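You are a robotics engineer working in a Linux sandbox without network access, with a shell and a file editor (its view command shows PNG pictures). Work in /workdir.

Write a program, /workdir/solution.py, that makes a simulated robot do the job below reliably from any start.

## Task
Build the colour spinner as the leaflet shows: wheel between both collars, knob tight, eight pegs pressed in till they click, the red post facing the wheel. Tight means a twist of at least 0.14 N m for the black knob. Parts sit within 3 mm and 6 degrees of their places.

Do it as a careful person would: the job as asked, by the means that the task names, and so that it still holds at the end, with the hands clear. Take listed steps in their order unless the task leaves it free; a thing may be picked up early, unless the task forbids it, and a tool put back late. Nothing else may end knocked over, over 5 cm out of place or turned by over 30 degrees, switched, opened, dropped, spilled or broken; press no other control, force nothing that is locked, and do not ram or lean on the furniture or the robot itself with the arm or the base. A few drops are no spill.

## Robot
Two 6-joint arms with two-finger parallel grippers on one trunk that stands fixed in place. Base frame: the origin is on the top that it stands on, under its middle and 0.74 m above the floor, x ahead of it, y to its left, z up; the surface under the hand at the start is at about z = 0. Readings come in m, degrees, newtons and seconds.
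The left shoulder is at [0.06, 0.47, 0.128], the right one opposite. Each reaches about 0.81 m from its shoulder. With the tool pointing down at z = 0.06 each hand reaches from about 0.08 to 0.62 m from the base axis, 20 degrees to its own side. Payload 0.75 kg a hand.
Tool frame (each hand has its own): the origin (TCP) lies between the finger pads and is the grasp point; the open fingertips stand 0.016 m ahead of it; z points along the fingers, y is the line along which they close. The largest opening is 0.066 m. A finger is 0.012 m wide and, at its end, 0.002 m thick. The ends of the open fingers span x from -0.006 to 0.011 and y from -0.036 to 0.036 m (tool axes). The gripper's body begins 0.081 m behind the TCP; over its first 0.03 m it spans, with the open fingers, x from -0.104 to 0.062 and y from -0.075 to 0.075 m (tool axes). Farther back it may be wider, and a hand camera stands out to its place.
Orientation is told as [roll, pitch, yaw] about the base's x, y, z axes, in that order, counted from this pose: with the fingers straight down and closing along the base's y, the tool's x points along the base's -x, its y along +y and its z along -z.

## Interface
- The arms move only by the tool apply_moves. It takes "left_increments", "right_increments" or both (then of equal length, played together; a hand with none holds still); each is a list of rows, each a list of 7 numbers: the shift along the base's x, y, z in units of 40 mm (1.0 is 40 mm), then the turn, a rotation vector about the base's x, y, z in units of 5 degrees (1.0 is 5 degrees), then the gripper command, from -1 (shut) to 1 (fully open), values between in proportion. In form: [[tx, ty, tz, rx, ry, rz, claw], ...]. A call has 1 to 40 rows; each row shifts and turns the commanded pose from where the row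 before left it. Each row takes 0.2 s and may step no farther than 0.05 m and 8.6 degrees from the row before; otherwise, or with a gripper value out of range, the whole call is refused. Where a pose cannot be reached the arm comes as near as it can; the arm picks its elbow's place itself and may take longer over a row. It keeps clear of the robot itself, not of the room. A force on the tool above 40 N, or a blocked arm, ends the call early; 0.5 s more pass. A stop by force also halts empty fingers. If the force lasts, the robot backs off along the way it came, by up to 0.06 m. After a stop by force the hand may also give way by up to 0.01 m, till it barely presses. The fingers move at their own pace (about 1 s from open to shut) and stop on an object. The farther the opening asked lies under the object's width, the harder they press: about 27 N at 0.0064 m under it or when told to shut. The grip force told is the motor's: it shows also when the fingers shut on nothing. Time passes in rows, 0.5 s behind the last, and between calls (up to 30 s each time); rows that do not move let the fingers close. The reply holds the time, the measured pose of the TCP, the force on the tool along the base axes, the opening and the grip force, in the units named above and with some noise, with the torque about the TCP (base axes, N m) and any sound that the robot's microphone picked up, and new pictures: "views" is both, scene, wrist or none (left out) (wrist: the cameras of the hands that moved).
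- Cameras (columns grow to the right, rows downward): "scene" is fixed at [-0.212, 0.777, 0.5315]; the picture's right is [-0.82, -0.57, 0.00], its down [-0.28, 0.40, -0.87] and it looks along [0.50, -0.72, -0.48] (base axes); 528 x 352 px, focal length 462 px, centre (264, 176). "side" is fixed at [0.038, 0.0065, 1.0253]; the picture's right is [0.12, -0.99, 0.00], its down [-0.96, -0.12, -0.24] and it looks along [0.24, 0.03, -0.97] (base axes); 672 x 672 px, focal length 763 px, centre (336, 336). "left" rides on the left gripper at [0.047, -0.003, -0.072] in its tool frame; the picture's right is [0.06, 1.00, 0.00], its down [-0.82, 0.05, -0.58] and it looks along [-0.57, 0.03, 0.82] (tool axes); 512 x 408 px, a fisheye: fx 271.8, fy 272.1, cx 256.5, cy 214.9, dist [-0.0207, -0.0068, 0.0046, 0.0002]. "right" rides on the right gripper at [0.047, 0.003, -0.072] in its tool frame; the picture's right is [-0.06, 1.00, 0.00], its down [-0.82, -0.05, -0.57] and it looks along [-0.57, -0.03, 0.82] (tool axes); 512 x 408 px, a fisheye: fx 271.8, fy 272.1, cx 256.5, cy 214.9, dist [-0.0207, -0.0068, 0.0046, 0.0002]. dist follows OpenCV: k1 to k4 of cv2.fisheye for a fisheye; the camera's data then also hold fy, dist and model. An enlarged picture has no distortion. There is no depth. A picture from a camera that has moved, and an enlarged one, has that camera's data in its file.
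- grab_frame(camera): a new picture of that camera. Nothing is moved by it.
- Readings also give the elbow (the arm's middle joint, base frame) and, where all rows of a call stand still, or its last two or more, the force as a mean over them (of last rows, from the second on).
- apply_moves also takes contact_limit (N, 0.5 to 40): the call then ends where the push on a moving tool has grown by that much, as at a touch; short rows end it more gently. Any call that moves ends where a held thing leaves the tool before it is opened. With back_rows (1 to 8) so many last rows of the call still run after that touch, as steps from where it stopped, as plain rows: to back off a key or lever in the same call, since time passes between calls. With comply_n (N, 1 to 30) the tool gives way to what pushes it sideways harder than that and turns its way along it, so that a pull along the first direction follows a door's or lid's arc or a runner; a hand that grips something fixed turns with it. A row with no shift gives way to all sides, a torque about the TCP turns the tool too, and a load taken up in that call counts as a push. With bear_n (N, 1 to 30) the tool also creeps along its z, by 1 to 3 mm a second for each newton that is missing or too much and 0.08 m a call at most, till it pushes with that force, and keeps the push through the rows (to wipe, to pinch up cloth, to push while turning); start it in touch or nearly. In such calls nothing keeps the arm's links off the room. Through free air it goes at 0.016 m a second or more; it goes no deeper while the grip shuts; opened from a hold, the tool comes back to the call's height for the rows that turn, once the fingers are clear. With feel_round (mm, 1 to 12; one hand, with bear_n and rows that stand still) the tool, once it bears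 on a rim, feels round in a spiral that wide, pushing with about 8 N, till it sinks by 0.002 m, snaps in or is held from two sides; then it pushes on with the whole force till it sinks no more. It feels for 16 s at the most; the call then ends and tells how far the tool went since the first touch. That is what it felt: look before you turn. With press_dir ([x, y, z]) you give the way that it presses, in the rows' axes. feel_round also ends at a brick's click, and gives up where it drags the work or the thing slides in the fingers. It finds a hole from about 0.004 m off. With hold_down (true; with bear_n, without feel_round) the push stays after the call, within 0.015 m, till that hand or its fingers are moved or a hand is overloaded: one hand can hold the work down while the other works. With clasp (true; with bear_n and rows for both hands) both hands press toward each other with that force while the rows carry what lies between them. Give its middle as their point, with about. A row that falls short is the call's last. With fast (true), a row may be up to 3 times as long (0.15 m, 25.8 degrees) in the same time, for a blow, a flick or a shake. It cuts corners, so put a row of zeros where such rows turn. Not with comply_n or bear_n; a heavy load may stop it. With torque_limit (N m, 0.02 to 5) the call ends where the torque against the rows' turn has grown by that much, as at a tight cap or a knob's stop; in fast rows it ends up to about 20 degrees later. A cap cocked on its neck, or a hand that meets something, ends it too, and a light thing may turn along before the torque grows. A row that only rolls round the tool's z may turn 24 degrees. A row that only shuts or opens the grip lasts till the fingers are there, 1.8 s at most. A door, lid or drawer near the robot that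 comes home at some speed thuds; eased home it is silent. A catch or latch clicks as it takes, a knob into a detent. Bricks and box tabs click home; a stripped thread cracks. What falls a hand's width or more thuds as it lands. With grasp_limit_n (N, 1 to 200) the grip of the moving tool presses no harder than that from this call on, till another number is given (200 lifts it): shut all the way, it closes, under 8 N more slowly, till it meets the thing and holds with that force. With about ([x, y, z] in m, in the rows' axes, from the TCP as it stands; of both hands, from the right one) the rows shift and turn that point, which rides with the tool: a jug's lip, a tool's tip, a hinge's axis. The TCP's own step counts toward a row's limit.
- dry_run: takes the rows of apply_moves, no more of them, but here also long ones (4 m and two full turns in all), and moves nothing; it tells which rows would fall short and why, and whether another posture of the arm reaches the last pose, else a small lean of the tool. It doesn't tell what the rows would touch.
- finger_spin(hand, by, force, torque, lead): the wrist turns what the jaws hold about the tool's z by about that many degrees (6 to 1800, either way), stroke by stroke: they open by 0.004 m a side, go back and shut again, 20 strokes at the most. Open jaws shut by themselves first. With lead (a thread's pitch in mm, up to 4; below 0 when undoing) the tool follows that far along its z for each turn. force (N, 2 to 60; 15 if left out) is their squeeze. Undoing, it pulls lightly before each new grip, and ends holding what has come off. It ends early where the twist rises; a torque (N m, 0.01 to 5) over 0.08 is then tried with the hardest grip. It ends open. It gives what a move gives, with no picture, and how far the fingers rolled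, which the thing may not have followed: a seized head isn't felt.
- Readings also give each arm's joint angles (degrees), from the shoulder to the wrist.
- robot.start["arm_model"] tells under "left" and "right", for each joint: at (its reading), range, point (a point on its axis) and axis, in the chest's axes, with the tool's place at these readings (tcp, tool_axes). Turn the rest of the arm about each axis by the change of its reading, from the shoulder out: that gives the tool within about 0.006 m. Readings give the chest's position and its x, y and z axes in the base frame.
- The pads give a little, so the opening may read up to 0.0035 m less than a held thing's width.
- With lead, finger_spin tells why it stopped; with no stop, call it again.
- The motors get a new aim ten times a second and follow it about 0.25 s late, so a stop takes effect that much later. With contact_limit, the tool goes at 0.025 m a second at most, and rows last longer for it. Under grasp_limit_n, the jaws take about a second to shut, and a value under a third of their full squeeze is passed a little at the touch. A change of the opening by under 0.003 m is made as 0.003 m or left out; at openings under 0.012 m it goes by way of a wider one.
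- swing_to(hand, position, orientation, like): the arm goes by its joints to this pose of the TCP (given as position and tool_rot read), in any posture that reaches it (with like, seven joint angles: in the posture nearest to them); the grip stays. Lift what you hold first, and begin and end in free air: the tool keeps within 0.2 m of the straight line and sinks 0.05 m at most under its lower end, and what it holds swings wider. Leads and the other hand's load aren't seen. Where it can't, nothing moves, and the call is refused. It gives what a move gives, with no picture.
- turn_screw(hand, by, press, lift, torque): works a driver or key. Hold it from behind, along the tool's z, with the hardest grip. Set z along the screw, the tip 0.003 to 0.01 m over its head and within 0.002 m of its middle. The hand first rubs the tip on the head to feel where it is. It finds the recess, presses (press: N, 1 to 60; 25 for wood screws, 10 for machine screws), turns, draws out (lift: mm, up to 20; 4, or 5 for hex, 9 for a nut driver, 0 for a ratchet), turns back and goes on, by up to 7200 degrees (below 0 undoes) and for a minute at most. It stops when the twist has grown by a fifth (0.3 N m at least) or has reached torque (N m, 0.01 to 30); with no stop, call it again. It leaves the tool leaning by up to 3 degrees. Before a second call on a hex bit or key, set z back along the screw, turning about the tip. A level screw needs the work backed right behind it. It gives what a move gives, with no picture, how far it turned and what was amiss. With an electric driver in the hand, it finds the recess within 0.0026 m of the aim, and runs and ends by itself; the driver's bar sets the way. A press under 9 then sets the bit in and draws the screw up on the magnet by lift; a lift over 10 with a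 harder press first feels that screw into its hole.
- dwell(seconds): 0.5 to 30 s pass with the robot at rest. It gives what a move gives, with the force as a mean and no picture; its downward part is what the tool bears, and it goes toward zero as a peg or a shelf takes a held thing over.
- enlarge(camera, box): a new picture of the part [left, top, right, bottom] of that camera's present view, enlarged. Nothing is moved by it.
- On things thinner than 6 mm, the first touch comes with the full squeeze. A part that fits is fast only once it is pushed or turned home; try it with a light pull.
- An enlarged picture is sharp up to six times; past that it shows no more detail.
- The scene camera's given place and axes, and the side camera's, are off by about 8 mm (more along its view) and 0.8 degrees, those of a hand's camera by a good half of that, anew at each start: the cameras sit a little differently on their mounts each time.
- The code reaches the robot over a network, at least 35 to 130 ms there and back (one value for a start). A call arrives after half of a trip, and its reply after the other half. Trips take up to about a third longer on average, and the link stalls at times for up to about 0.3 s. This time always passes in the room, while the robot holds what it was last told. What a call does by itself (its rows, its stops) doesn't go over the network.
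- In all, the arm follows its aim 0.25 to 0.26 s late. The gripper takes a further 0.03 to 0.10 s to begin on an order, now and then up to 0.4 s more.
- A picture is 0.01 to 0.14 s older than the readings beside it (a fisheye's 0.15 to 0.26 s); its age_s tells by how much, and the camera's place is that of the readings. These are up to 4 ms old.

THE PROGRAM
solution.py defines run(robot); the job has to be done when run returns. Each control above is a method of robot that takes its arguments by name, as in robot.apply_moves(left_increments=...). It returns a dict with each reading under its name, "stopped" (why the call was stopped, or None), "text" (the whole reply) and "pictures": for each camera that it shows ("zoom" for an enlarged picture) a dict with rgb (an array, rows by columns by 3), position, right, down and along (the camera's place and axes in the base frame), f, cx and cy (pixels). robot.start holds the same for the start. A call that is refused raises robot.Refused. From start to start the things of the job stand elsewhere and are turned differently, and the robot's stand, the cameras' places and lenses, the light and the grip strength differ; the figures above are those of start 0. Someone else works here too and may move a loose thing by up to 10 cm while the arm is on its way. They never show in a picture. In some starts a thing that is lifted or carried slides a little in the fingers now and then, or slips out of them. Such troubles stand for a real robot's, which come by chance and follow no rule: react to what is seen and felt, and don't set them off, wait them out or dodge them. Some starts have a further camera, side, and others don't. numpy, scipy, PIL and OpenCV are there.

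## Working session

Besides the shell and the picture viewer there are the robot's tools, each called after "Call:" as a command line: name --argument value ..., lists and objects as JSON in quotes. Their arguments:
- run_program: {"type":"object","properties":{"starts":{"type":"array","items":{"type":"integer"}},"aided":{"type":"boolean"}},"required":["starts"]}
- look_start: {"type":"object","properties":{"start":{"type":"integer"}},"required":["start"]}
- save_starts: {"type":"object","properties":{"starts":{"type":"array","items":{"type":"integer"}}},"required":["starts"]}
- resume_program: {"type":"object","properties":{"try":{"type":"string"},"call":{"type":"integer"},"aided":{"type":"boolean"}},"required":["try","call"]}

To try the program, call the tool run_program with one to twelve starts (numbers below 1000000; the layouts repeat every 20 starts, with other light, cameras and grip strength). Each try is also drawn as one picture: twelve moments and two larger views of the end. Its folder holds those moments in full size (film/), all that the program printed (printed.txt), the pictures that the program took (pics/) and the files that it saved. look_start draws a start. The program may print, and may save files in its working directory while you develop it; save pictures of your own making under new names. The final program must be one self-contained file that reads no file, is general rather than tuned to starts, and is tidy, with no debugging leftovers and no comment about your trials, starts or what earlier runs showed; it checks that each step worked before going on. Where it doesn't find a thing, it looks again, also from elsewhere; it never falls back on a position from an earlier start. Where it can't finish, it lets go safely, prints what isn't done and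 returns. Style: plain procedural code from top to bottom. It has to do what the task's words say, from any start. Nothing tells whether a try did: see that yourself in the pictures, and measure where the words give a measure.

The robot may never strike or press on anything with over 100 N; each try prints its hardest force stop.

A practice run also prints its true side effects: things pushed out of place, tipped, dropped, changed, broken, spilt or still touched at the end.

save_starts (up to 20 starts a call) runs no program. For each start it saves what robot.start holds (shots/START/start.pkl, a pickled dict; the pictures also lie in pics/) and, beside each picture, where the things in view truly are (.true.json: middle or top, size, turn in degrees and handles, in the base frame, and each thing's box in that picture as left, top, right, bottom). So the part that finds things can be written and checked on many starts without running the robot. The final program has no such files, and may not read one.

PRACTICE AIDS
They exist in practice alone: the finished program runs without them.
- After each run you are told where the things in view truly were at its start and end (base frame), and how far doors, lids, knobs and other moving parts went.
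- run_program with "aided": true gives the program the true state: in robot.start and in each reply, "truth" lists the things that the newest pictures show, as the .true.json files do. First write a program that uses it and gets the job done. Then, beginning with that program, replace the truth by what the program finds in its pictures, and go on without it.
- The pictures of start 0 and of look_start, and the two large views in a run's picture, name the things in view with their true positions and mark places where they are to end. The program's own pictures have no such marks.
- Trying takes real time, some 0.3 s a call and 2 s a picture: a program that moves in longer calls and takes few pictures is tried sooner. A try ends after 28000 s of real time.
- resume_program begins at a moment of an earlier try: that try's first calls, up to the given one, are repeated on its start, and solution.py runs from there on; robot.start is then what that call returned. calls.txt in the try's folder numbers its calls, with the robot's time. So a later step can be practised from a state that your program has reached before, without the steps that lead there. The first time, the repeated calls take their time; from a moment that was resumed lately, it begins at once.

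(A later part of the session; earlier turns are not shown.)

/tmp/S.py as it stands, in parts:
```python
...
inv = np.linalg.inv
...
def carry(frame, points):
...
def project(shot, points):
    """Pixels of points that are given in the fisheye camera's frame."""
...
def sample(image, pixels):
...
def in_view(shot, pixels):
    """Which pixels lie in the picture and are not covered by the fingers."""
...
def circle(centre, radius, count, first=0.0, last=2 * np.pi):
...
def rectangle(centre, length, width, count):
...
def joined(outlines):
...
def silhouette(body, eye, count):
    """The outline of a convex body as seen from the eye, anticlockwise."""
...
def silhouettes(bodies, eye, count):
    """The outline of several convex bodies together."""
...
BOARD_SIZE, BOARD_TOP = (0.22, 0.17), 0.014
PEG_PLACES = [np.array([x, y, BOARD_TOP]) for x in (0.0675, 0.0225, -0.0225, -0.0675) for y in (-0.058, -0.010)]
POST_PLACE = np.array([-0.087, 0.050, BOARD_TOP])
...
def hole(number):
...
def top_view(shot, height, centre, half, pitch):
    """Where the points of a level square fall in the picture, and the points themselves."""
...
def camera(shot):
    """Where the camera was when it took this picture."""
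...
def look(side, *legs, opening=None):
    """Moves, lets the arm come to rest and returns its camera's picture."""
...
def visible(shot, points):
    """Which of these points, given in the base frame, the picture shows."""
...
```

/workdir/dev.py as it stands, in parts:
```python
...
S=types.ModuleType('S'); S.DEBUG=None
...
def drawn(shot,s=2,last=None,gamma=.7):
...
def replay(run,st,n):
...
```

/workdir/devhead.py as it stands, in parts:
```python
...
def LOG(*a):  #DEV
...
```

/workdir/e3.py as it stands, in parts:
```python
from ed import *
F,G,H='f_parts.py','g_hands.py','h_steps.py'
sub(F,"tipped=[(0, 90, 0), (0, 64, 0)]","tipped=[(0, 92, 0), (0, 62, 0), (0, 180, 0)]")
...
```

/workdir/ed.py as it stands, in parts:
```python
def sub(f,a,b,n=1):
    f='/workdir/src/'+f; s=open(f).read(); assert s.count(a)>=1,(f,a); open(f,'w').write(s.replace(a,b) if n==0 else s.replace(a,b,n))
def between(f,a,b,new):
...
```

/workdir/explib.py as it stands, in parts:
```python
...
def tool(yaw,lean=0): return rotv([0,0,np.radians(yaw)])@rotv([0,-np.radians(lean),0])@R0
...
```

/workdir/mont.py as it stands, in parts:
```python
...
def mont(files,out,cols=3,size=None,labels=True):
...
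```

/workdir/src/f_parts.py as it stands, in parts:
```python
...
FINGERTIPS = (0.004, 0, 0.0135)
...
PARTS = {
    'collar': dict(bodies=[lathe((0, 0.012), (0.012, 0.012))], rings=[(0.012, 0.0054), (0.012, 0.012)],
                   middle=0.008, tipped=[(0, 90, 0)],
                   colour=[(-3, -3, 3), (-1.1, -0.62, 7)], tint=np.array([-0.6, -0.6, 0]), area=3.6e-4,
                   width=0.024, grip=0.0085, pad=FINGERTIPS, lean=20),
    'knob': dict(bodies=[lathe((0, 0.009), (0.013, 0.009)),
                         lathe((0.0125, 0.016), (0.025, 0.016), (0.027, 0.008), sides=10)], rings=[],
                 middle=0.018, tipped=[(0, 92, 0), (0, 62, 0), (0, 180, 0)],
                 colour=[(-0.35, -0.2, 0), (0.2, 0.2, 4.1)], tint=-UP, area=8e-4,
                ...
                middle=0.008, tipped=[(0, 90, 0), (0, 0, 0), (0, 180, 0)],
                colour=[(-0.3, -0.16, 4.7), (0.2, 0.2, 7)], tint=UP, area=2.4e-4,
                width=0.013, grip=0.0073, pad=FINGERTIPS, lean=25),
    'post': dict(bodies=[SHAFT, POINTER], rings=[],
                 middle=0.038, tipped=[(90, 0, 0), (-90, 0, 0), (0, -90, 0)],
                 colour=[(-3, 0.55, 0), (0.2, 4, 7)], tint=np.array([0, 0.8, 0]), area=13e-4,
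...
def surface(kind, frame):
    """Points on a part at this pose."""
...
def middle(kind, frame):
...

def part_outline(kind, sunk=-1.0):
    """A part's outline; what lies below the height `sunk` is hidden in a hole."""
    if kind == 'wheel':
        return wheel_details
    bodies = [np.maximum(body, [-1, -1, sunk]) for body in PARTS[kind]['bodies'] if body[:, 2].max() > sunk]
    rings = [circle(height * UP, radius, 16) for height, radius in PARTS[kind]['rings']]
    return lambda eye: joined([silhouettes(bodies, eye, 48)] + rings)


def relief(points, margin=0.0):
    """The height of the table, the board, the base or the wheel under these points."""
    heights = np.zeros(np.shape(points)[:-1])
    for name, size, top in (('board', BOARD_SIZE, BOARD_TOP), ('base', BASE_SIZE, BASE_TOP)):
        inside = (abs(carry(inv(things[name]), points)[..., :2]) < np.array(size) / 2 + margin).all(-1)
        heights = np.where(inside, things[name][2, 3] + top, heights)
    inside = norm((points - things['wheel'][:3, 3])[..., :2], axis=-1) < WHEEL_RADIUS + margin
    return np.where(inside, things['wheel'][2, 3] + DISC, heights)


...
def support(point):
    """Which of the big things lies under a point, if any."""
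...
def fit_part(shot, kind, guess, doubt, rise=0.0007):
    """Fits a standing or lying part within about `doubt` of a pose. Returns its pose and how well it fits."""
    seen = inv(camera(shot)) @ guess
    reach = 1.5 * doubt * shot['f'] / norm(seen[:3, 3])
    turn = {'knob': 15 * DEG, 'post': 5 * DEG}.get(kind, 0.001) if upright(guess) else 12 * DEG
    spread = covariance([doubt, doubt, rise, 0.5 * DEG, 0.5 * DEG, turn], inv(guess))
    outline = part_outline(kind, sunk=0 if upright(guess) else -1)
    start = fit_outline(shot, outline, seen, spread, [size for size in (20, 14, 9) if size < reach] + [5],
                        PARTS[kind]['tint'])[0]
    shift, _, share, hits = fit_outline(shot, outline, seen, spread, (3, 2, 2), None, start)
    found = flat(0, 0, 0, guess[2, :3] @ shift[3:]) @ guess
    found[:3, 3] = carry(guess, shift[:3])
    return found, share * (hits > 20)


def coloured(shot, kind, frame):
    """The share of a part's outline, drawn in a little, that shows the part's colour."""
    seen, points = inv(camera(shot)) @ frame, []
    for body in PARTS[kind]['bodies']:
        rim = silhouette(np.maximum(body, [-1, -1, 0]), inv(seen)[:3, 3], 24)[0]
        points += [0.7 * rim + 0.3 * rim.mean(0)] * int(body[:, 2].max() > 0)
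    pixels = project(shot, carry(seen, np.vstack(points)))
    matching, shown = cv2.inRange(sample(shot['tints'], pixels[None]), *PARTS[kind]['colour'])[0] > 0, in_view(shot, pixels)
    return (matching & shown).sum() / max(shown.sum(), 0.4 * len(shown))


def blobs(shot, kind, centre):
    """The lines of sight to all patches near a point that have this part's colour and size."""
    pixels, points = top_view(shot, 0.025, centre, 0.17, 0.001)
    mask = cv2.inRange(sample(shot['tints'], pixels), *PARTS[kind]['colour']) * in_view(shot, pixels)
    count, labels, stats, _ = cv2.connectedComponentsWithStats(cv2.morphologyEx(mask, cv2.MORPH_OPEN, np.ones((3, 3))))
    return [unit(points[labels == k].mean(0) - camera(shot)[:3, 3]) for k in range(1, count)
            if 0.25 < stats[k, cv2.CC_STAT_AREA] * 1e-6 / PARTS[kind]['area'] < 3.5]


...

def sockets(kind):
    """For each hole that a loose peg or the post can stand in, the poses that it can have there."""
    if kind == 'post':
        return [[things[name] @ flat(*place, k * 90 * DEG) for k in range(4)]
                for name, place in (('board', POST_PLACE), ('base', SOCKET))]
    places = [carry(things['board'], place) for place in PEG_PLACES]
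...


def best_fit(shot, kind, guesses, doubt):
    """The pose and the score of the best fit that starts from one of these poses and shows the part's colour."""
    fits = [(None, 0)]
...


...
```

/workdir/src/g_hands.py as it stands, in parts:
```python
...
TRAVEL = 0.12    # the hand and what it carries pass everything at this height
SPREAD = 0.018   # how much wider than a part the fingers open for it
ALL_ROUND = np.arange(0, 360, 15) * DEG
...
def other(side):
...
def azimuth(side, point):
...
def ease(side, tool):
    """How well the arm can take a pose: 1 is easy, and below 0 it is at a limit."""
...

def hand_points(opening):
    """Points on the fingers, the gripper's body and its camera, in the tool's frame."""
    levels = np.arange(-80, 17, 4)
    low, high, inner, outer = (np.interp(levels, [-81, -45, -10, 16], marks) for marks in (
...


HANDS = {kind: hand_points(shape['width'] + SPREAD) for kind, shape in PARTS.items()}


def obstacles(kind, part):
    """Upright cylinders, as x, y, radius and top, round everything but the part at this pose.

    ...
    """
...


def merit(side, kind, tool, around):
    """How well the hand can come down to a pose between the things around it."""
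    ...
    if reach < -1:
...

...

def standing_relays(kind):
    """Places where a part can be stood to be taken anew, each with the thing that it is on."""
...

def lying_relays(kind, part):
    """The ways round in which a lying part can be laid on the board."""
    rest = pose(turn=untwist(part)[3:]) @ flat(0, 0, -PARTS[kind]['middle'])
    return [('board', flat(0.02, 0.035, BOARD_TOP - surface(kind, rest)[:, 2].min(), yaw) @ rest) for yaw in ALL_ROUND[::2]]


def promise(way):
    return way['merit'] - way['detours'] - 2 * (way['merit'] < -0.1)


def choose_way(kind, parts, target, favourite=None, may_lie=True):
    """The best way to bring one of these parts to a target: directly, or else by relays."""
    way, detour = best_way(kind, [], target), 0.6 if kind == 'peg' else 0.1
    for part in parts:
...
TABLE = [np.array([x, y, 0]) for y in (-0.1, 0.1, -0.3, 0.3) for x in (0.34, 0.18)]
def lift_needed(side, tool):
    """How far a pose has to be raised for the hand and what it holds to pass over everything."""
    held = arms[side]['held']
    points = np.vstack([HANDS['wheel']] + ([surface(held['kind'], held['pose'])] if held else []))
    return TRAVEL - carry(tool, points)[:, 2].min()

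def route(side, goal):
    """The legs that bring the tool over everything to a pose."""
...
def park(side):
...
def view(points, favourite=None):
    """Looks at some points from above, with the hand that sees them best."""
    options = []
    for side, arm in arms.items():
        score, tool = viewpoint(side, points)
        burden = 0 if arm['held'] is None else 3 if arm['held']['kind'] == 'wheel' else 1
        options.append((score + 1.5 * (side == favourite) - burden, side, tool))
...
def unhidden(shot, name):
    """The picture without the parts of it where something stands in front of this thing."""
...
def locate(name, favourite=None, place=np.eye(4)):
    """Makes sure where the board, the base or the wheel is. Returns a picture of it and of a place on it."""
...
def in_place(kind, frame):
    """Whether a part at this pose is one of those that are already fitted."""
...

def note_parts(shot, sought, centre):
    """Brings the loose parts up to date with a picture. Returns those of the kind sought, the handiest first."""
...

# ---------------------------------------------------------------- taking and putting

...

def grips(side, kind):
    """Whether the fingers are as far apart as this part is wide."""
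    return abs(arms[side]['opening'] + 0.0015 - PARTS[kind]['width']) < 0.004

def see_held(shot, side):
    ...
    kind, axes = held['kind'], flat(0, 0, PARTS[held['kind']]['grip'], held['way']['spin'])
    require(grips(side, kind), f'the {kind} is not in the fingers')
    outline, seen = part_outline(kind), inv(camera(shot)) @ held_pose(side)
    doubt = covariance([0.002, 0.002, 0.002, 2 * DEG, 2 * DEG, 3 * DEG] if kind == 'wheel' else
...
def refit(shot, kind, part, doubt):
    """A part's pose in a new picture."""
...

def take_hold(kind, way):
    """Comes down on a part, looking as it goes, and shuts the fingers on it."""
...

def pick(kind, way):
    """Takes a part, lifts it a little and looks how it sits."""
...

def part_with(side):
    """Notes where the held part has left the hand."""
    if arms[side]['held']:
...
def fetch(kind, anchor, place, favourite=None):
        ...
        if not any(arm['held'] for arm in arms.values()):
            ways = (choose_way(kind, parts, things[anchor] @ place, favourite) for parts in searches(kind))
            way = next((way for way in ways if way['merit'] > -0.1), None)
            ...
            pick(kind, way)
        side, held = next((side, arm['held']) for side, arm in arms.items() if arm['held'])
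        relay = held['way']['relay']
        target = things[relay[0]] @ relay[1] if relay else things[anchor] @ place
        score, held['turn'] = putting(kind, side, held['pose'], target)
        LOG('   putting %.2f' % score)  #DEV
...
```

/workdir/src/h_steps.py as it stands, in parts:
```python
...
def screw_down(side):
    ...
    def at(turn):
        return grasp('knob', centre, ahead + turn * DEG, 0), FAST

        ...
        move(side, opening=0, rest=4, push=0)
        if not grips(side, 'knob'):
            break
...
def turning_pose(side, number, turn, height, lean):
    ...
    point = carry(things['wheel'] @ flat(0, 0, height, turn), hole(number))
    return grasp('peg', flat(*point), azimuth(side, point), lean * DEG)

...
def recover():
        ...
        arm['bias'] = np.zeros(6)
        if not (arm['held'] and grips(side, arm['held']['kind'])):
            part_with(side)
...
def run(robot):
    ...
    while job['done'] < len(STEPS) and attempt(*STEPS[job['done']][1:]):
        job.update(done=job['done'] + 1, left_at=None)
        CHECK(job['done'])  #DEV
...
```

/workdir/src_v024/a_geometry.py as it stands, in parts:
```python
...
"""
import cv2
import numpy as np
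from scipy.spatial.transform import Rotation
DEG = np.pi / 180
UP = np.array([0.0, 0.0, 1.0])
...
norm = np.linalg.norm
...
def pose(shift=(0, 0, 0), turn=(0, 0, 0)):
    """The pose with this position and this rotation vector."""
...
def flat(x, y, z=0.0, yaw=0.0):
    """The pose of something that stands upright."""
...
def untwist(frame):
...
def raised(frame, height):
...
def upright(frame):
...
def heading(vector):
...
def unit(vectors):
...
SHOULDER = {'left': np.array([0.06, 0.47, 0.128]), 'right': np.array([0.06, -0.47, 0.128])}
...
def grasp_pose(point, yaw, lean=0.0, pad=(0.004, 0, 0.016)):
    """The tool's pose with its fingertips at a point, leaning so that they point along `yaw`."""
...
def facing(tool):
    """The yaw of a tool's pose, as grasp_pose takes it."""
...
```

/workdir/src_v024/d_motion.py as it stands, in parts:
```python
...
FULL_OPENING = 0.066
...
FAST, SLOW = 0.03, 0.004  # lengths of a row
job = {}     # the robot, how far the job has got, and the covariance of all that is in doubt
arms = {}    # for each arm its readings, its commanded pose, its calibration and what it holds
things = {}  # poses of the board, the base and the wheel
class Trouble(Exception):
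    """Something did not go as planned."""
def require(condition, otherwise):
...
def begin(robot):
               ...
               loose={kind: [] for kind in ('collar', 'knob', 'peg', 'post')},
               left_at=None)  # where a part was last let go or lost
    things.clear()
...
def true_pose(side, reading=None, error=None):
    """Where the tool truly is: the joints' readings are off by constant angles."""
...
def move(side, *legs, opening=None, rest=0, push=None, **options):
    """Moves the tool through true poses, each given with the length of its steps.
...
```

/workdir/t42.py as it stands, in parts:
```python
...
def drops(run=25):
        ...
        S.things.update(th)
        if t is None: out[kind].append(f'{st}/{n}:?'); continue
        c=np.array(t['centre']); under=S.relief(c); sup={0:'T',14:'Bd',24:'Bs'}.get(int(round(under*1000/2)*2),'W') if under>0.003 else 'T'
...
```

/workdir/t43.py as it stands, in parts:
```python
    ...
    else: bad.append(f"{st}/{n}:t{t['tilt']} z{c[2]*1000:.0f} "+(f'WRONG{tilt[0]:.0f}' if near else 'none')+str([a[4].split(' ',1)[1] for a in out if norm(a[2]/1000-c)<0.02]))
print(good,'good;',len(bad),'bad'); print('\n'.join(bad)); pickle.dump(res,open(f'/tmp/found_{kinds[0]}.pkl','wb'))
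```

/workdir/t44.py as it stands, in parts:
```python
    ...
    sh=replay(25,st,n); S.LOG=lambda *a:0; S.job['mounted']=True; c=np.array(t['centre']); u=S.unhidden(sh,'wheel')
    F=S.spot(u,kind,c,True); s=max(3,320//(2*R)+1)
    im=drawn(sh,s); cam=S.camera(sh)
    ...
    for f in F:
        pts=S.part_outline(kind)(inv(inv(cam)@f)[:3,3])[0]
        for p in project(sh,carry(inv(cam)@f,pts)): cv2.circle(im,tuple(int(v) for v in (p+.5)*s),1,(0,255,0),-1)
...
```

View /workdir/v/a.png

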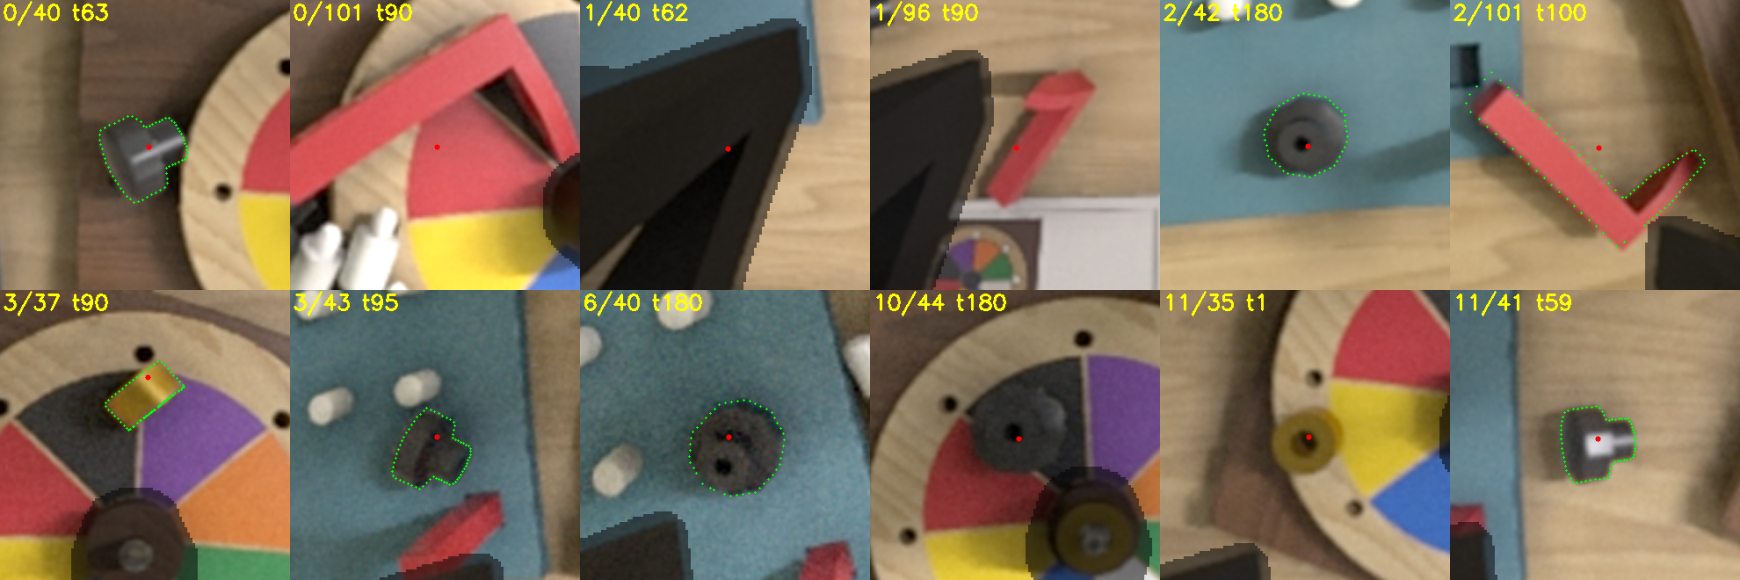

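```bash
cd /workdir; cat > e4.py <<'E'
from ed import *
F,G,H,A='f_parts.py','g_hands.py','h_steps.py','a_geometry.py'
sub(A,'import cv2\n','from functools import cache\n\nimport cv2\n')
sub(F,"tipped=[(0, 92, 0), (0, 62, 0), (0, 180, 0)]","tipped=[(0, 62, 0), (0, 92, 0), (0, 180, 0)]")
sub(F,"tipped=[(90, 0, 0), (-90, 0, 0), (0, -90, 0)]","tipped=[(90, 0, 0), (-90, 0, 0), (0, -90, 0), (0, 0, 0)]")
sub(F,"colour=[(-0.3, -0.16, 4.7), (0.2, 0.2, 7)]","colour=[(-0.3, -0.16, 4.1), (0.2, 0.2, 7)]")
between(F,'def blobs','def sockets','''def blobs(shot, kind, centre, half, thorough):
    """The lines of sight to all patches near a point that have this part's colour and size.

    A thorough search also combs larger patches, as a part may touch a sector of its own colour.
    """
    pixels, points = top_view(shot, centre[2], centre, half, 0.001)
    mask = cv2.inRange(sample(shot['tints'], pixels), *PARTS[kind]['colour']) * in_view(shot, pixels)
    count, labels, stats, _ = cv2.connectedComponentsWithStats(cv2.morphologyEx(mask, cv2.MORPH_OPEN, np.ones((3, 3))))
    sizes = stats[:, cv2.CC_STAT_AREA] * 1e-6 / PARTS[kind]['area']
    found = [points[labels == k].mean(0) for k in range(1, count) if 0.25 < sizes[k] < 3.5]
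    for k in range(1, count):
        if thorough and 1.6 < sizes[k] < 0.004 / PARTS[kind]['area']:
            found += list(points[::12, ::12][labels[::12, ::12] == k])
    return [unit(point - camera(shot)[:3, 3]) for point in found]


def at_rest(kind, turn):
    """The pose of a part that is turned like this and lies with its middle over the origin."""
    frame = pose(turn=turn) @ flat(0, 0, -PARTS[kind]['middle'])
    return raised(frame, -surface(kind, frame)[:, 2].min())


def resting(shot, kind, ray, tipped, yaws):
    """The poses of a part that is tipped like this and rests with its middle on a line of sight."""
    eye, rest, frames = camera(shot)[:3, 3], at_rest(kind, np.array(tipped) * DEG), []
    for floor in [0, *map(top_of, things)]:
        place = eye + ray * (floor + middle(kind, rest)[2] - eye[2]) / ray[2]
        if relief(place, -0.004) - 0.001 < floor < relief(place, 0.004) + 0.001:
            frames += [flat(*place[:2], floor, yaw * DEG) @ rest for yaw in yaws]
    return frames


''')
s=open('/workdir/src/'+F).read(); s=s[:s.index('def best_fit')]+'''def scored(shot, kind, guesses, doubt):
    """The poses and scores of the fits that start from these poses and show the part's colour."""
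    fits = []
    for frame, share in (fit_part(shot, kind, guess, doubt) for guess in guesses if visible(shot, middle(kind, guess))):
        hidden = 1 - visible(shot, surface(kind, frame)).mean()
        score = share - 0.3 * hidden - 0.03 * (not upright(frame))
        if score > 0.6 and hidden < (0.7 if kind == 'post' else 0.35) and (
                coloured(shot, kind, frame) > (0.6 if kind == 'post' else 0.15)):
            fits.append((frame, score))
    return fits


def spot(shot, kind, centre, half=0.17, thorough=False):
    """The poses of the parts of this kind that a picture shows near a point. A thorough search finds fallen ones too."""
    eye, apart = camera(shot)[:3, 3], 0.03 if kind == 'post' else 0.8 * PARTS[kind]['width']

    def beside(frame, ray):
        return norm(np.cross(middle(kind, frame) - eye, ray)) < apart

    fits = scored(shot, kind, [guess for guesses in sockets(kind) for guess in guesses
                               if abs(guess[:3, 3] - centre)[:2].max() < half], 0.004)
    for ray in blobs(shot, kind, centre, half, thorough):
        fits += scored(shot, kind, resting(shot, kind, ray, (0, 0, 0), {'collar': [0], 'knob': [0, 18]}.get(kind, [])), 0.005)
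        for tipped in PARTS[kind]['tipped'] * int(thorough and not any(
                score > 0.9 and beside(frame, ray) for frame, score in fits if kind != 'knob')):
            yaws = np.arange(0, 360, 22.5) if kind == 'post' or tipped[1] % 180 else [0, 18]
            fits += scored(shot, kind, resting(shot, kind, ray, tipped, yaws), 0.007)
    found = []
    for frame, score in sorted(fits, key=lambda fit: -fit[1]):
        if not any(beside(better, unit(middle(kind, frame) - eye)) for better in found):
            found.append(frame)
            LOG('   spot', kind, middle(kind, frame) * 1000, frame[:3, 2], '%.0f %.2f col %.2f' % (heading(frame[:, 0]) / DEG, score, coloured(shot, kind, frame)))  #DEV
    return found
'''; open('/workdir/src/'+F,'w').write(s)
E
python3 e4.py; sed -i "s/kind,c,True)/kind,c,0.07 if kind=='post' else 0.045,True)/" t43.py t44.py; sed -i "s/^print(good/print(time.process_time(),good/" t43.py
(timeout 560 python3 t43.py peg > /tmp/p.txt 2>&1 &  timeout 560 python3 t43.py knob,collar,post; wait; cat /tmp/p.txt) | cut -c1-120 | head -50
```

```text
18.979395512 10 good; 11 bad
0/34:t0 z74 none[]
1/40:unseen
1/96:t90 z25 none[]
2/36:t0 z74 none[]
2/42:t180 z28 WRONG0['1.00 col 1.00']
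3/43:t95 z30 WRONG62['0.77 col 0.88']
3/104:t14 z53 none[]
6/34:t0 z74 none[]
6/106:t28 z37 none[]
10/36:t0 z74 none[]
10/44:t180 z60 none[]
22.110049365 43 good; 7 bad
0/60:t91 z53 none['0.71 col 1.00']
0/68:t124 z48 none['0.75 col 1.00']
0/88:t0 z14 WRONG180['0.97 col 1.00']
3/51:t90 z52 none['0.73 col 1.00']
10/50:t180 z28 WRONG0['0.88 col 1.00', '0.79 col 1.00']
10/62:t91 z53 none['0.81 col 1.00']
10/82:t91 z7 none['0.63 col 0.75']
```

```bash
cd /workdir; cat > t46.py <<'E'
from t42 import *
want=sys.argv[1].split(','); I=[]; R=30
for st,kind,plan,at,t,n,th in drops():
    if f'{st}/{n}' not in want: continue
    sh=replay(25,st,n); S.LOG=lambda *a:0; c=np.array(t['centre']); out=[]
    for ray in S.blobs(sh,kind,c,0.02,False):
        for g in S.resting(sh,kind,ray,PARTS[kind]['tipped'][0],np.arange(0,360,22.5)):
            f,s=S.fit_part(sh,kind,g,0.007); out.append((s,sh['marks'][-1],round(g[2,3]*1000)))
    out.sort(key=lambda o:-o[0]); print(st,n,[(round(float(o[0]),2),o[2]) for o in out[:4]])
    sh['marks']=[out[0][1]]; s=6; im=drawn(sh,s); p=project(sh,carry(inv(S.camera(sh)),[c]))[0]; x,y=np.clip(p,R,[512-R,408-R]).astype(int); I.append(im[(y-R)*s:(y+R)*s,(x-R)*s:(x+R)*s].copy())
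mont(I,'v/a.png',4,360)
E
python3 t46.py 0/60,3/51,10/62,10/82
```

```text
0 60 [(0.7, 53), (0.68, 53), (0.68, 53), (0.68, 53)]
3 51 [(0.72, 53), (0.72, 53), (0.63, 53), (0.62, 53)]
10 62 [(0.84, 53), (0.77, 53), (0.77, 53), (0.77, 53)]
10 82 [(0.93, 6), (0.9, 6), (0.64, 6), (0.63, 6)]
```

View /workdir/v/a.png

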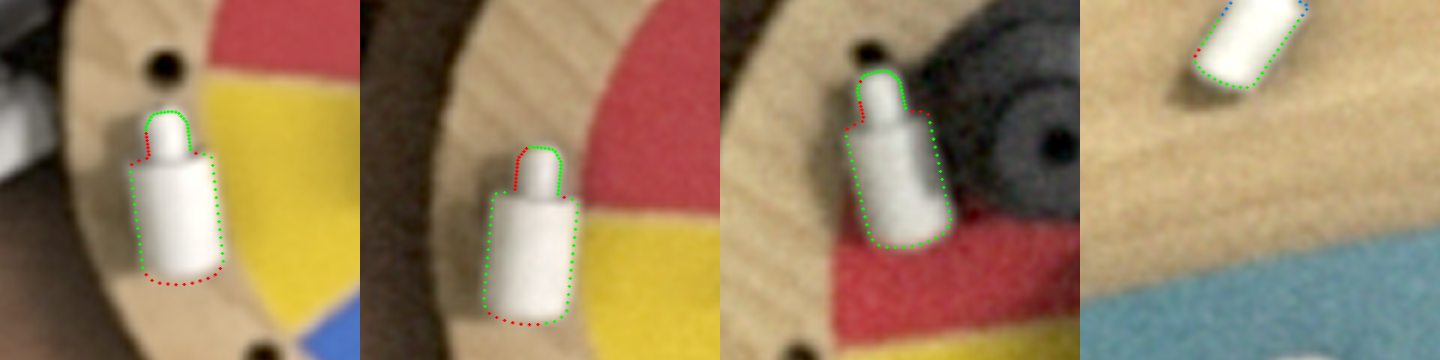

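```bash
cd /workdir; cat > e5.py <<'E'
from ed import *
F,G,H,A='f_parts.py','g_hands.py','h_steps.py','a_geometry.py'
between(F,'def coloured','def blobs','''def coloured(shot, kind, frame, scale=0.7):
    """The share of a part's outline, drawn in or else widened, that shows the part's colour."""
    seen = inv(camera(shot)) @ frame
    bodies = shown_bodies(kind, upright(frame))
    rims = [silhouette(body, inv(seen)[:3, 3], 24)[0] for body in (bodies if scale < 1 else [np.vstack(bodies)])]
    pixels = project(shot, carry(seen, np.vstack([rim.mean(0) + scale * (rim - rim.mean(0)) for rim in rims])))
    matching, shown = cv2.inRange(sample(shot['tints'], pixels[None]), *PARTS[kind]['colour'])[0] > 0, in_view(shot, pixels)
    return (matching & shown).sum() / max(shown.sum(), 0.4 * len(shown))


''')
between(F,'def part_outline','def relief','''def shown_bodies(kind, sunk):
    """A part's convex pieces, less the foot or the pin if that is sunk in a hole."""
    floor = 0 if sunk else -1
    return [np.maximum(body, [-1, -1, floor]) for body in PARTS[kind]['bodies'] if body[:, 2].max() > floor]


def part_outline(kind, sunk=False):
    if kind == 'wheel':
        return wheel_details
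    bodies, rings = shown_bodies(kind, sunk), [circle(height * UP, radius, 16) for height, radius in PARTS[kind]['rings']]
    return lambda eye: joined([silhouettes(bodies, eye, 48)] + rings)


''')
sub(F,"part_outline(kind, sunk=0 if upright(guess) else -1)","part_outline(kind, upright(guess))")
sub(F,"fits.append((frame, score))","fits.append((frame, score - 0.6 * coloured(shot, kind, frame, 1.3)))")

# planning
between(G,"HANDS = {","def obstacles","")
sub(G,'''def hand_points(opening):
    """Points on the fingers, the gripper's body and its camera, in the tool's frame."""''','''@cache
def hand_points(opening):
    """Points on the fingers, the gripper's body and its camera, in the tool's frame."""''')
sub(G,"HANDS['wheel']","hand_points(0.05)")
between(G,'def merit(','def standing_relays','''def merit(side, tool, opening, around):
    """How well the hand can come down to a pose between the things around it."""
    reach = ease(side, tool) if abs(tool[2, 1]) < 0.2 and tool[2, 2] < -0.69 else -9
    if reach < -1:
        return reach - 10
    reach = min(reach, ease(side, raised(tool, max(TRAVEL - tool[2, 3], 0.02))))
    points = carry(tool, hand_points(opening))
    beside = norm(points[:, None, :2] - around[:, :2], axis=2) - around[:, 2]
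    room = np.maximum(beside, points[:, 2:] - around[:, 3]).min()
    above = (points[:, 2] - relief(points, 0.002)).min()
    return reach + min(0, room / 0.008 - 1, above / 0.002 - 1)


def grasp(kind, spin, lean, pad=None):
    """The tool's pose in a part's frame: leaning off the part's axis, in a direction that is spun round it."""
    return grasp_pose(PARTS[kind]['grip'] * UP, spin, lean, pad or PARTS[kind]['pad'])


def holds(kind, part):
    """Groups of grasps, each group round the part's axis. A lying part can also be taken by its ends."""
    width, (low, high) = PARTS[kind]['width'], np.sort(surface(kind, np.eye(4))[:, 2])[[0, -1]]
    pad, spread = (None, SPREAD) if upright(part) else (FINGERTIPS, 0.012)
    for lean in np.array(range(-20 * (kind == 'post'), 46, 5) if upright(part) else range(-180, 180, 5)) * DEG:
        for spins in ALL_ROUND[::6, None] if kind == 'post' else [ALL_ROUND]:
            yield [dict(hold=grasp(kind, spin, lean, pad), spin=spin, lean=lean, width=width, opening=width + spread)
                   for spin in spins]
    for yaw in (-90 * DEG, 90 * DEG) * int(abs(part[2, 2]) < 0.2 and kind != 'post'):
        for spin in ALL_ROUND:
            axes = flat(0, 0, (low + high) / 2, spin) @ pose(turn=(0, 90 * DEG, 0))
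            yield [dict(hold=axes @ grasp_pose((0, 0, 0), yaw, 0, FINGERTIPS), spin=spin, lean=None,
                        width=high - low, opening=high - low + spread)]


def takings(kind, part):
    """For each hand, the best grasp of each group that it can take on a part."""
    around = obstacles(kind, part)
    found = [max((dict(way, part=part, side=side, merit=merit(side, part @ way['hold'], way['opening'], around))
                  for way in group), key=lambda way: way['merit']) for group in holds(kind, part) for side in arms]
    return [way for way in found if way['merit'] > -1]


def putting(kind, way, in_hand, target):
    """The merit of the best way round in which a hand can set a part at a target, and that turn."""
    around = obstacles(kind, target)
    return max((merit(way['side'], target @ flat(0, 0, 0, turn) @ inv(in_hand), way['opening'], around), turn)
               for turn in ([0] if kind == 'post' else ALL_ROUND))


def suits(kind, way, target, relay):
    """The knob and the wheel are fitted from straight above, and the post from behind its pointer."""
    if way['lean'] is None or abs(way['lean']) > 46 * DEG:
        return not upright(target) or (relay and way['lean'] and abs(way['lean']) < 61 * DEG)
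    if kind == 'post':
        return relay or (way['spin'] == 0 and way['lean'] > -21 * DEG)
    return relay or way['lean'] == 0 or kind in ('collar', 'peg')


def best_way(kind, grasps, target, favourite=None, relay=None):
    """Of these grasps, the best one for bringing a part to a target: its place, or else a relay."""
    ways = [dict(merit=-9, worth=-9)]
    for way in grasps:
        if suits(kind, way, target, relay):
            merits = way['merit'], putting(kind, way, inv(way['hold']), target)[0]
            awkward = 0.3 if way['lean'] is None else abs(way['lean'] / DEG - PARTS[kind]['lean']) / 500
            worth = min(merits) + 0.2 * max(merits) - awkward - 0.5 * (favourite == other(way['side']))
            ways.append(dict(way, merit=min(merits), worth=worth))
    return dict(max(ways, key=lambda way: way['worth']), relay=relay, detours=0)


''')
between(G,'def lying_relays','def promise','''def lying_relays(kind, part):
    """The ways round in which a fallen part can be laid on a free spot of the board."""
    around = obstacles(kind, part)

    def room(place):
        return min(0.04, *(norm(carry(things['board'], place)[:2] - around[:, :2], axis=1) - around[:, 2]))

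    place = max((np.array([x, 0.04, BOARD_TOP]) for x in (0.02, 0, 0.04, -0.02, 0.06, -0.04)), key=room)
    rest = at_rest(kind, untwist(part)[3:] if kind == 'post' else np.array(PARTS[kind]['tipped'][0]) * DEG)
    return [('board', flat(*place, yaw) @ rest) for yaw in ALL_ROUND[::2]]


''')
between(G,'def note_parts','# ---------------------------------------------------------------- taking','''def note_parts(shot, sought, centre, thorough):
    """Brings the loose parts up to date with a picture. Returns those of the kind sought, the handiest first."""
    shot.setdefault('marks', [])  #DEV
    shot, seen = unhidden(shot, 'wheel'), {}
    for kind, known in job['loose'].items():
        found = spot(shot, kind, centre * [1, 1, 0] + 0.025 * UP, thorough=thorough and kind == sought)
        seen[kind] = [frame for frame in found if not in_place(kind, frame)]
        job['loose'][kind] = seen[kind] + [frame for frame in known if not visible(shot, middle(kind, frame))]
    for k, place in enumerate(carry(things['board'], PEG_PLACES)):
        if any(norm(frame[:3, 3] - place) < 0.005 for frame in job['loose']['peg']):
            job['bare'].discard(k)
        elif visible(shot, place):
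            job['bare'].add(k)
    return sorted(seen[sought], key=lambda frame: norm(frame[:3, 3] - SHOULDER['right']))


def searches(kind):
    """Looks, view after view, for loose parts of a kind: where one was left, on the board, then all round.

    Yields the parts of each view, and whether they have to be looked at more closely.
    """
    if kind == 'wheel':
        yield [things['wheel']], False
        return
    left_at, upset = job['left_at'], job['upset']
    job.update(left_at=None, upset=False)
    places = [(name, things[name][:3, 3]) for name in ('board', 'base')] + [(None, point) for point in TABLE]
    if left_at is not None:
        places = [(support(left_at), left_at)] + sorted(places, key=lambda place: norm(place[1] - left_at) + (not place[0]))
    for name, point in places:
        if name:
            shot = locate(name, place=flat(*POST_PLACE + 0.04 * UP) if (name, kind) == ('board', 'post') else np.eye(4))
        else:
            shot = view(rectangle(point * [1, 1, 0], 0.18, 0.22, 6)[0])
        if not upset:
            yield note_parts(shot, kind, point, False), False
        for part in sorted(note_parts(shot, kind, point, True), key=upright):
            yield [part], True


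''')
sub(G,'''def grips(side, kind):
    """Whether the fingers are as far apart as this part is wide."""
    return abs(arms[side]['opening'] + 0.0015 - PARTS[kind]['width']) < 0.004''','''def grips(side, width):
    """Whether the fingers are as far apart as a part is wide."""
    return abs(arms[side]['opening'] + 0.0015 - width) < 0.004''')
sub(G,'''    require(grips(side, kind), f'the {kind} is not in the fingers')
''','''    require(grips(side, held['way']['width']), f'the {kind} is not in the fingers')
    if held['way']['lean'] is None:
        return
''')
between(G,'def take_hold','def pick(','''def approach(kind, way):
    """Brings the open hand over a part. Returns its picture, and how high it is above the grasp."""
    side, goal = way['side'], way['part'] @ way['hold']
    over = surface(kind, way['part'])[:, 2].max() + 0.012 - carry(goal, FINGERTIPS)[2]
    park(other(side))
    return look(side, *route(side, raised(goal, over + 0.02)), (raised(goal, over), SLOW), opening=way['opening']), over


def find_way(kind, target, favourite):
    """Finds a loose part of this kind and a way to bring it to the target."""
    for parts, doubtful in searches(kind):
        for _ in range(3):
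            way = choose_way(kind, parts, target, favourite)
            if way['merit'] < -0.1:
                break
            if not doubtful:
                return way
            centre, axis = middle(kind, way['part']), way['part'][:3, 2]
            shot = unhidden(approach(kind, way)[0], 'wheel')
            parts = [frame for frame in spot(shot, kind, centre, 0.07 if kind == 'post' else 0.03, True)
                     if norm(middle(kind, frame) - centre) < 0.02][:1]
            job['loose'][kind] = parts + [frame for frame in job['loose'][kind] if frame is not way['part']]
            if parts and norm(middle(kind, parts[0]) - centre) < 0.005 and (
                    abs(parts[0][:3, 2] @ axis) if kind == 'collar' else parts[0][:3, 2] @ axis) > 0.97:
                return way
    raise Trouble(f'no loose {kind} is to be found within reach')


def take_hold(kind, way):
    """Comes down on a part, looking as it goes, and shuts the fingers on it."""
    side, arm = way['side'], arms[way['side']]
    LOG('PICK', kind, side, 'lean %s spin %.0f yaw %.0f merit %.2f' % (way['lean'] and round(way['lean'] / DEG), way['spin'] / DEG, facing(way['part'] @ way['hold']) / DEG, way['merit']), 'relay' * bool(way.get('relay')), way['part'][:3, 2])  #DEV
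    job['left_at'] = way['part'][:3, 3]
    shot, over = approach(kind, way)
    part = refit(shot, kind, way['part'], 0.005)
    for _ in range(3):
        goal = part @ way['hold']
        part = refit(look(side, (raised(goal, over), 0.008), (goal, SLOW)), kind, part, 0.002)
        LOG('   pick miss', (inv(part @ way['hold']) @ true_pose(side))[:3, 3] * 1000)  #DEV
        if norm((part @ way['hold'] - true_pose(side))[:3, 3]) < 0.002:
            break
    move(side, opening=0, rest=5)
    require(grips(side, way['width']), f'the fingers missed the {kind}')
    in_hand = inv(true_pose(side)) @ part
    in_hand[1, 3] -= carry(in_hand, carry(way['hold'], FINGERTIPS))[1]
    arm['held'] = dict(kind=kind, way=way, pose=in_hand, origin=true_pose(side), sure=True, clearest=0)


''')
between(G,'''            ways = (choose_way(kind, parts, things[anchor] @ place''','''        side, held = next(''','''            pick(kind, find_way(kind, things[anchor] @ place, favourite))
''')
sub(G,"putting(kind, side, held['pose'], target)","putting(kind, held['way'], held['pose'], target)")
sub(G,'''    part_with(side)
    move(side, opening=min(arms[side]['opening'] + SPREAD, FULL_OPENING), rest=4)''','''    held = arms[side]['held']
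    part_with(side)
    move(side, opening=held['way']['opening'] if held else PARTS['knob']['width'] + SPREAD, rest=4)''')
sub(H,"grasp('knob', centre, ahead + turn * DEG, 0)","centre @ grasp('knob', ahead + turn * DEG, 0)")
sub(H,"grasp('peg', flat(*point), azimuth(side, point), lean * DEG)","flat(*point) @ grasp('peg', azimuth(side, point), lean * DEG)")
sub(H,"grips(side, 'knob')","grips(side, PARTS['knob']['width'])")
sub(H,"grips(side, arm['held']['kind'])","grips(side, arm['held']['way']['width'])")
sub(H,'''    for side, arm in arms.items():
        arm['bias'] = np.zeros(6)
''','''    job['upset'] = True
    for side, arm in arms.items():
        arm['bias'] = np.zeros(6)
''')
sub(H,"job.update(done=job['done'] + 1, left_at=None)","job.update(done=job['done'] + 1, left_at=None, upset=False)")
sub('d_motion.py',"               left_at=None)  # where a part was last let go or lost","               left_at=None,  # where a part was last let go or lost\n               upset=False)   # whether it may have fallen")
E
python3 e5.py; sed -i "s/part_outline(kind)(/part_outline(kind,False)(/" t44.py
(timeout 560 python3 t43.py peg > /tmp/p.txt 2>&1 &  timeout 560 python3 t43.py knob,collar,post; wait; cat /tmp/p.txt) | cut -c1-120 | grep -v "z74"| head -50
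```

```text
18.820387985 10 good; 11 bad
1/40:unseen
1/96:t90 z25 none[]
2/42:t180 z28 WRONG0['1.00 col 1.00']
3/43:t95 z30 WRONG62['0.72 col 0.88']
3/104:t14 z53 none[]
6/106:t28 z37 none[]
10/44:t180 z60 none[]
22.552298589 45 good; 5 bad
0/68:t124 z48 none[]
0/88:t0 z14 WRONG180['0.97 col 1.00']
3/51:t90 z52 none['0.69 col 1.00']
10/50:t180 z28 WRONG0['0.88 col 1.00', '0.79 col 1.00']
10/82:t91 z7 none['0.56 col 0.75']
```

```bash
cd /workdir; ls; wc -l src/*; cat build.sh; cat devhead.py | head -120
```

```text
__pycache__
build.sh
dev.py
devhead.py
drop.py
ds.py
e1.py
e2.py
e3.py
e4.py
e5.py
ed.py
explib.py
fake.py
fit0.py
kin.py
layouts.pkl
mont.py
off.py
pegstat.py
pics
plot.py
runs
shots
show.py
solution.py
src
src_v023
src_v024
start0
t1.py
t10.py
t11.py
t12.py
t13.py
t14.py
t15.py
t16.py
t17.py
t18.py
t19.py
t2.py
t20.py
t21.py
t22.py
t23.py
t24.py
t25.py
t26.py
t27.py
t28.py
t29.py
t3.py
t30.py
t31.py
t32.py
t33.py
t34.py
t35.py
t36.py
t37.py
t37.txt
t38.py
t39.py
t4.py
t40.py
t41.py
t42.py
t43.py
t44.py
t45.py
t46.py
t5.py
t6.py
t7.py
t8.py
t9.py
v
x1.py
x10.py
x2.py
x3.py
x4.py
x5.py
x6.py
x7.py
x8.py
x9.py
xhead.py
  115 src/a_geometry.py
  158 src/b_edges.py
  142 src/c_shapes.py
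  167 src/d_motion.py
  133 src/e_seeing.py
  177 src/f_parts.py
  573 src/g_hands.py
  318 src/h_steps.py
 1783 total
#!/bin/bash
# build.sh extra.py [state.pkl]: development build with logging
cd /workdir; cat src/a_*.py devhead.py src/[b-z]_*.py $1 > solution.py
if [ -n "$2" ]; then echo "STATE = '$(base64 -w0 $2)'" >> solution.py; else echo "STATE = None" >> solution.py; fi
python3 -m py_compile solution.py


import pickle, time  #DEV
np.set_printoptions(precision=1, suppress=True, linewidth=250)  #DEV
SHOTS = []  #DEV
def LOG(*a):  #DEV
    with open('log.txt', 'a') as f: print(*[np.round(x, 2) if isinstance(x, np.ndarray) and abs(x).max() < 2 else x for x in a], file=f)  #DEV
def SOUND(reply):  #DEV
    return ' | '.join(l for l in reply['text'].split('\n') if not l.startswith(('left', 'right', 'chest', 'clock', 'hardest', 'stops so')))[:300]  #DEV
def DEBUG(shot, frame, points, visible, hits):  #DEV
    shot.setdefault('marks', []).append((project(shot, carry(frame, points)), visible, hits))  #DEV
def FLUSH():  #DEV
    if SHOTS and SHOTS[-1]:  #DEV
        shot = SHOTS[-1]; SHOTS[-1] = None  #DEV
        pickle.dump({k: v for k, v in shot.items() if k not in ('plain', 'tints', 'rgb', 'free')} | {'png': cv2.imencode('.png', shot['rgb'][:, :, ::-1])[1]}, open('shot%03d.pkl' % len(SHOTS), 'wb'))  #DEV
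def KEEP(side, shot):  #DEV
    import copy  #DEV
    FLUSH(); SHOTS.append(shot); LOG('SHOT', len(SHOTS), side)  #DEV
    shot['job'] = copy.deepcopy({k: v for k, v in job.items() if k != 'robot'})  #DEV
    shot['state'] = copy.deepcopy((side, job['doubt'], arms, things))  #DEV
class COUNTED:  #DEV
    def __init__(self, robot, n=0): self.robot, self.n, self.start, self.Refused = robot, n, robot.start, robot.Refused  #DEV
    def __getattr__(self, name):  #DEV
        self.n += 1  #DEV
        def call(**k):  #DEV
            r = getattr(self.robot, name)(**k)  #DEV
            with open('replies.pkl', 'ab') as f: pickle.dump((self.n, name, {a: b for a, b in k.items() if 'incre' not in a}, {s: (a['command'], a['aim_known'], a['way']) for s, a in arms.items()}, {a: b for a, b in r.items() if a != 'pictures'}), f)  #DEV
            return r  #DEV
        return call  #DEV
def CHECK(name):  #DEV
    LOG('CHECK', name, 'call', job['robot'].n)  #DEV
    pickle.dump(({k: v for k, v in job.items() if k != 'robot'}, arms, things, job['robot'].n), open('state%03d.pkl' % job['robot'].n, 'wb'))  #DEV
def RESTORE(robot):  #DEV
    import base64  #DEV
    j, a, t, n = pickle.loads(base64.b64decode(STATE)); job.update(j, robot=COUNTED(robot, n)); arms.update(a); things.update(t)  #DEV
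def TRUTH(side, name):  #DEV
    if 'truth' in job['robot'].start:  #DEV
        for t in job['robot'].grab_frame(camera=side).get('truth', []):  #DEV
            if any(n in t['name'] for n in ([name] if isinstance(name, str) else name)) and (name != 'peg' or t['centre'][2] > 0.03): LOG('   TRUTH', t['name'], t['centre'], t['yaw'], t['tilt'])  #DEV
```

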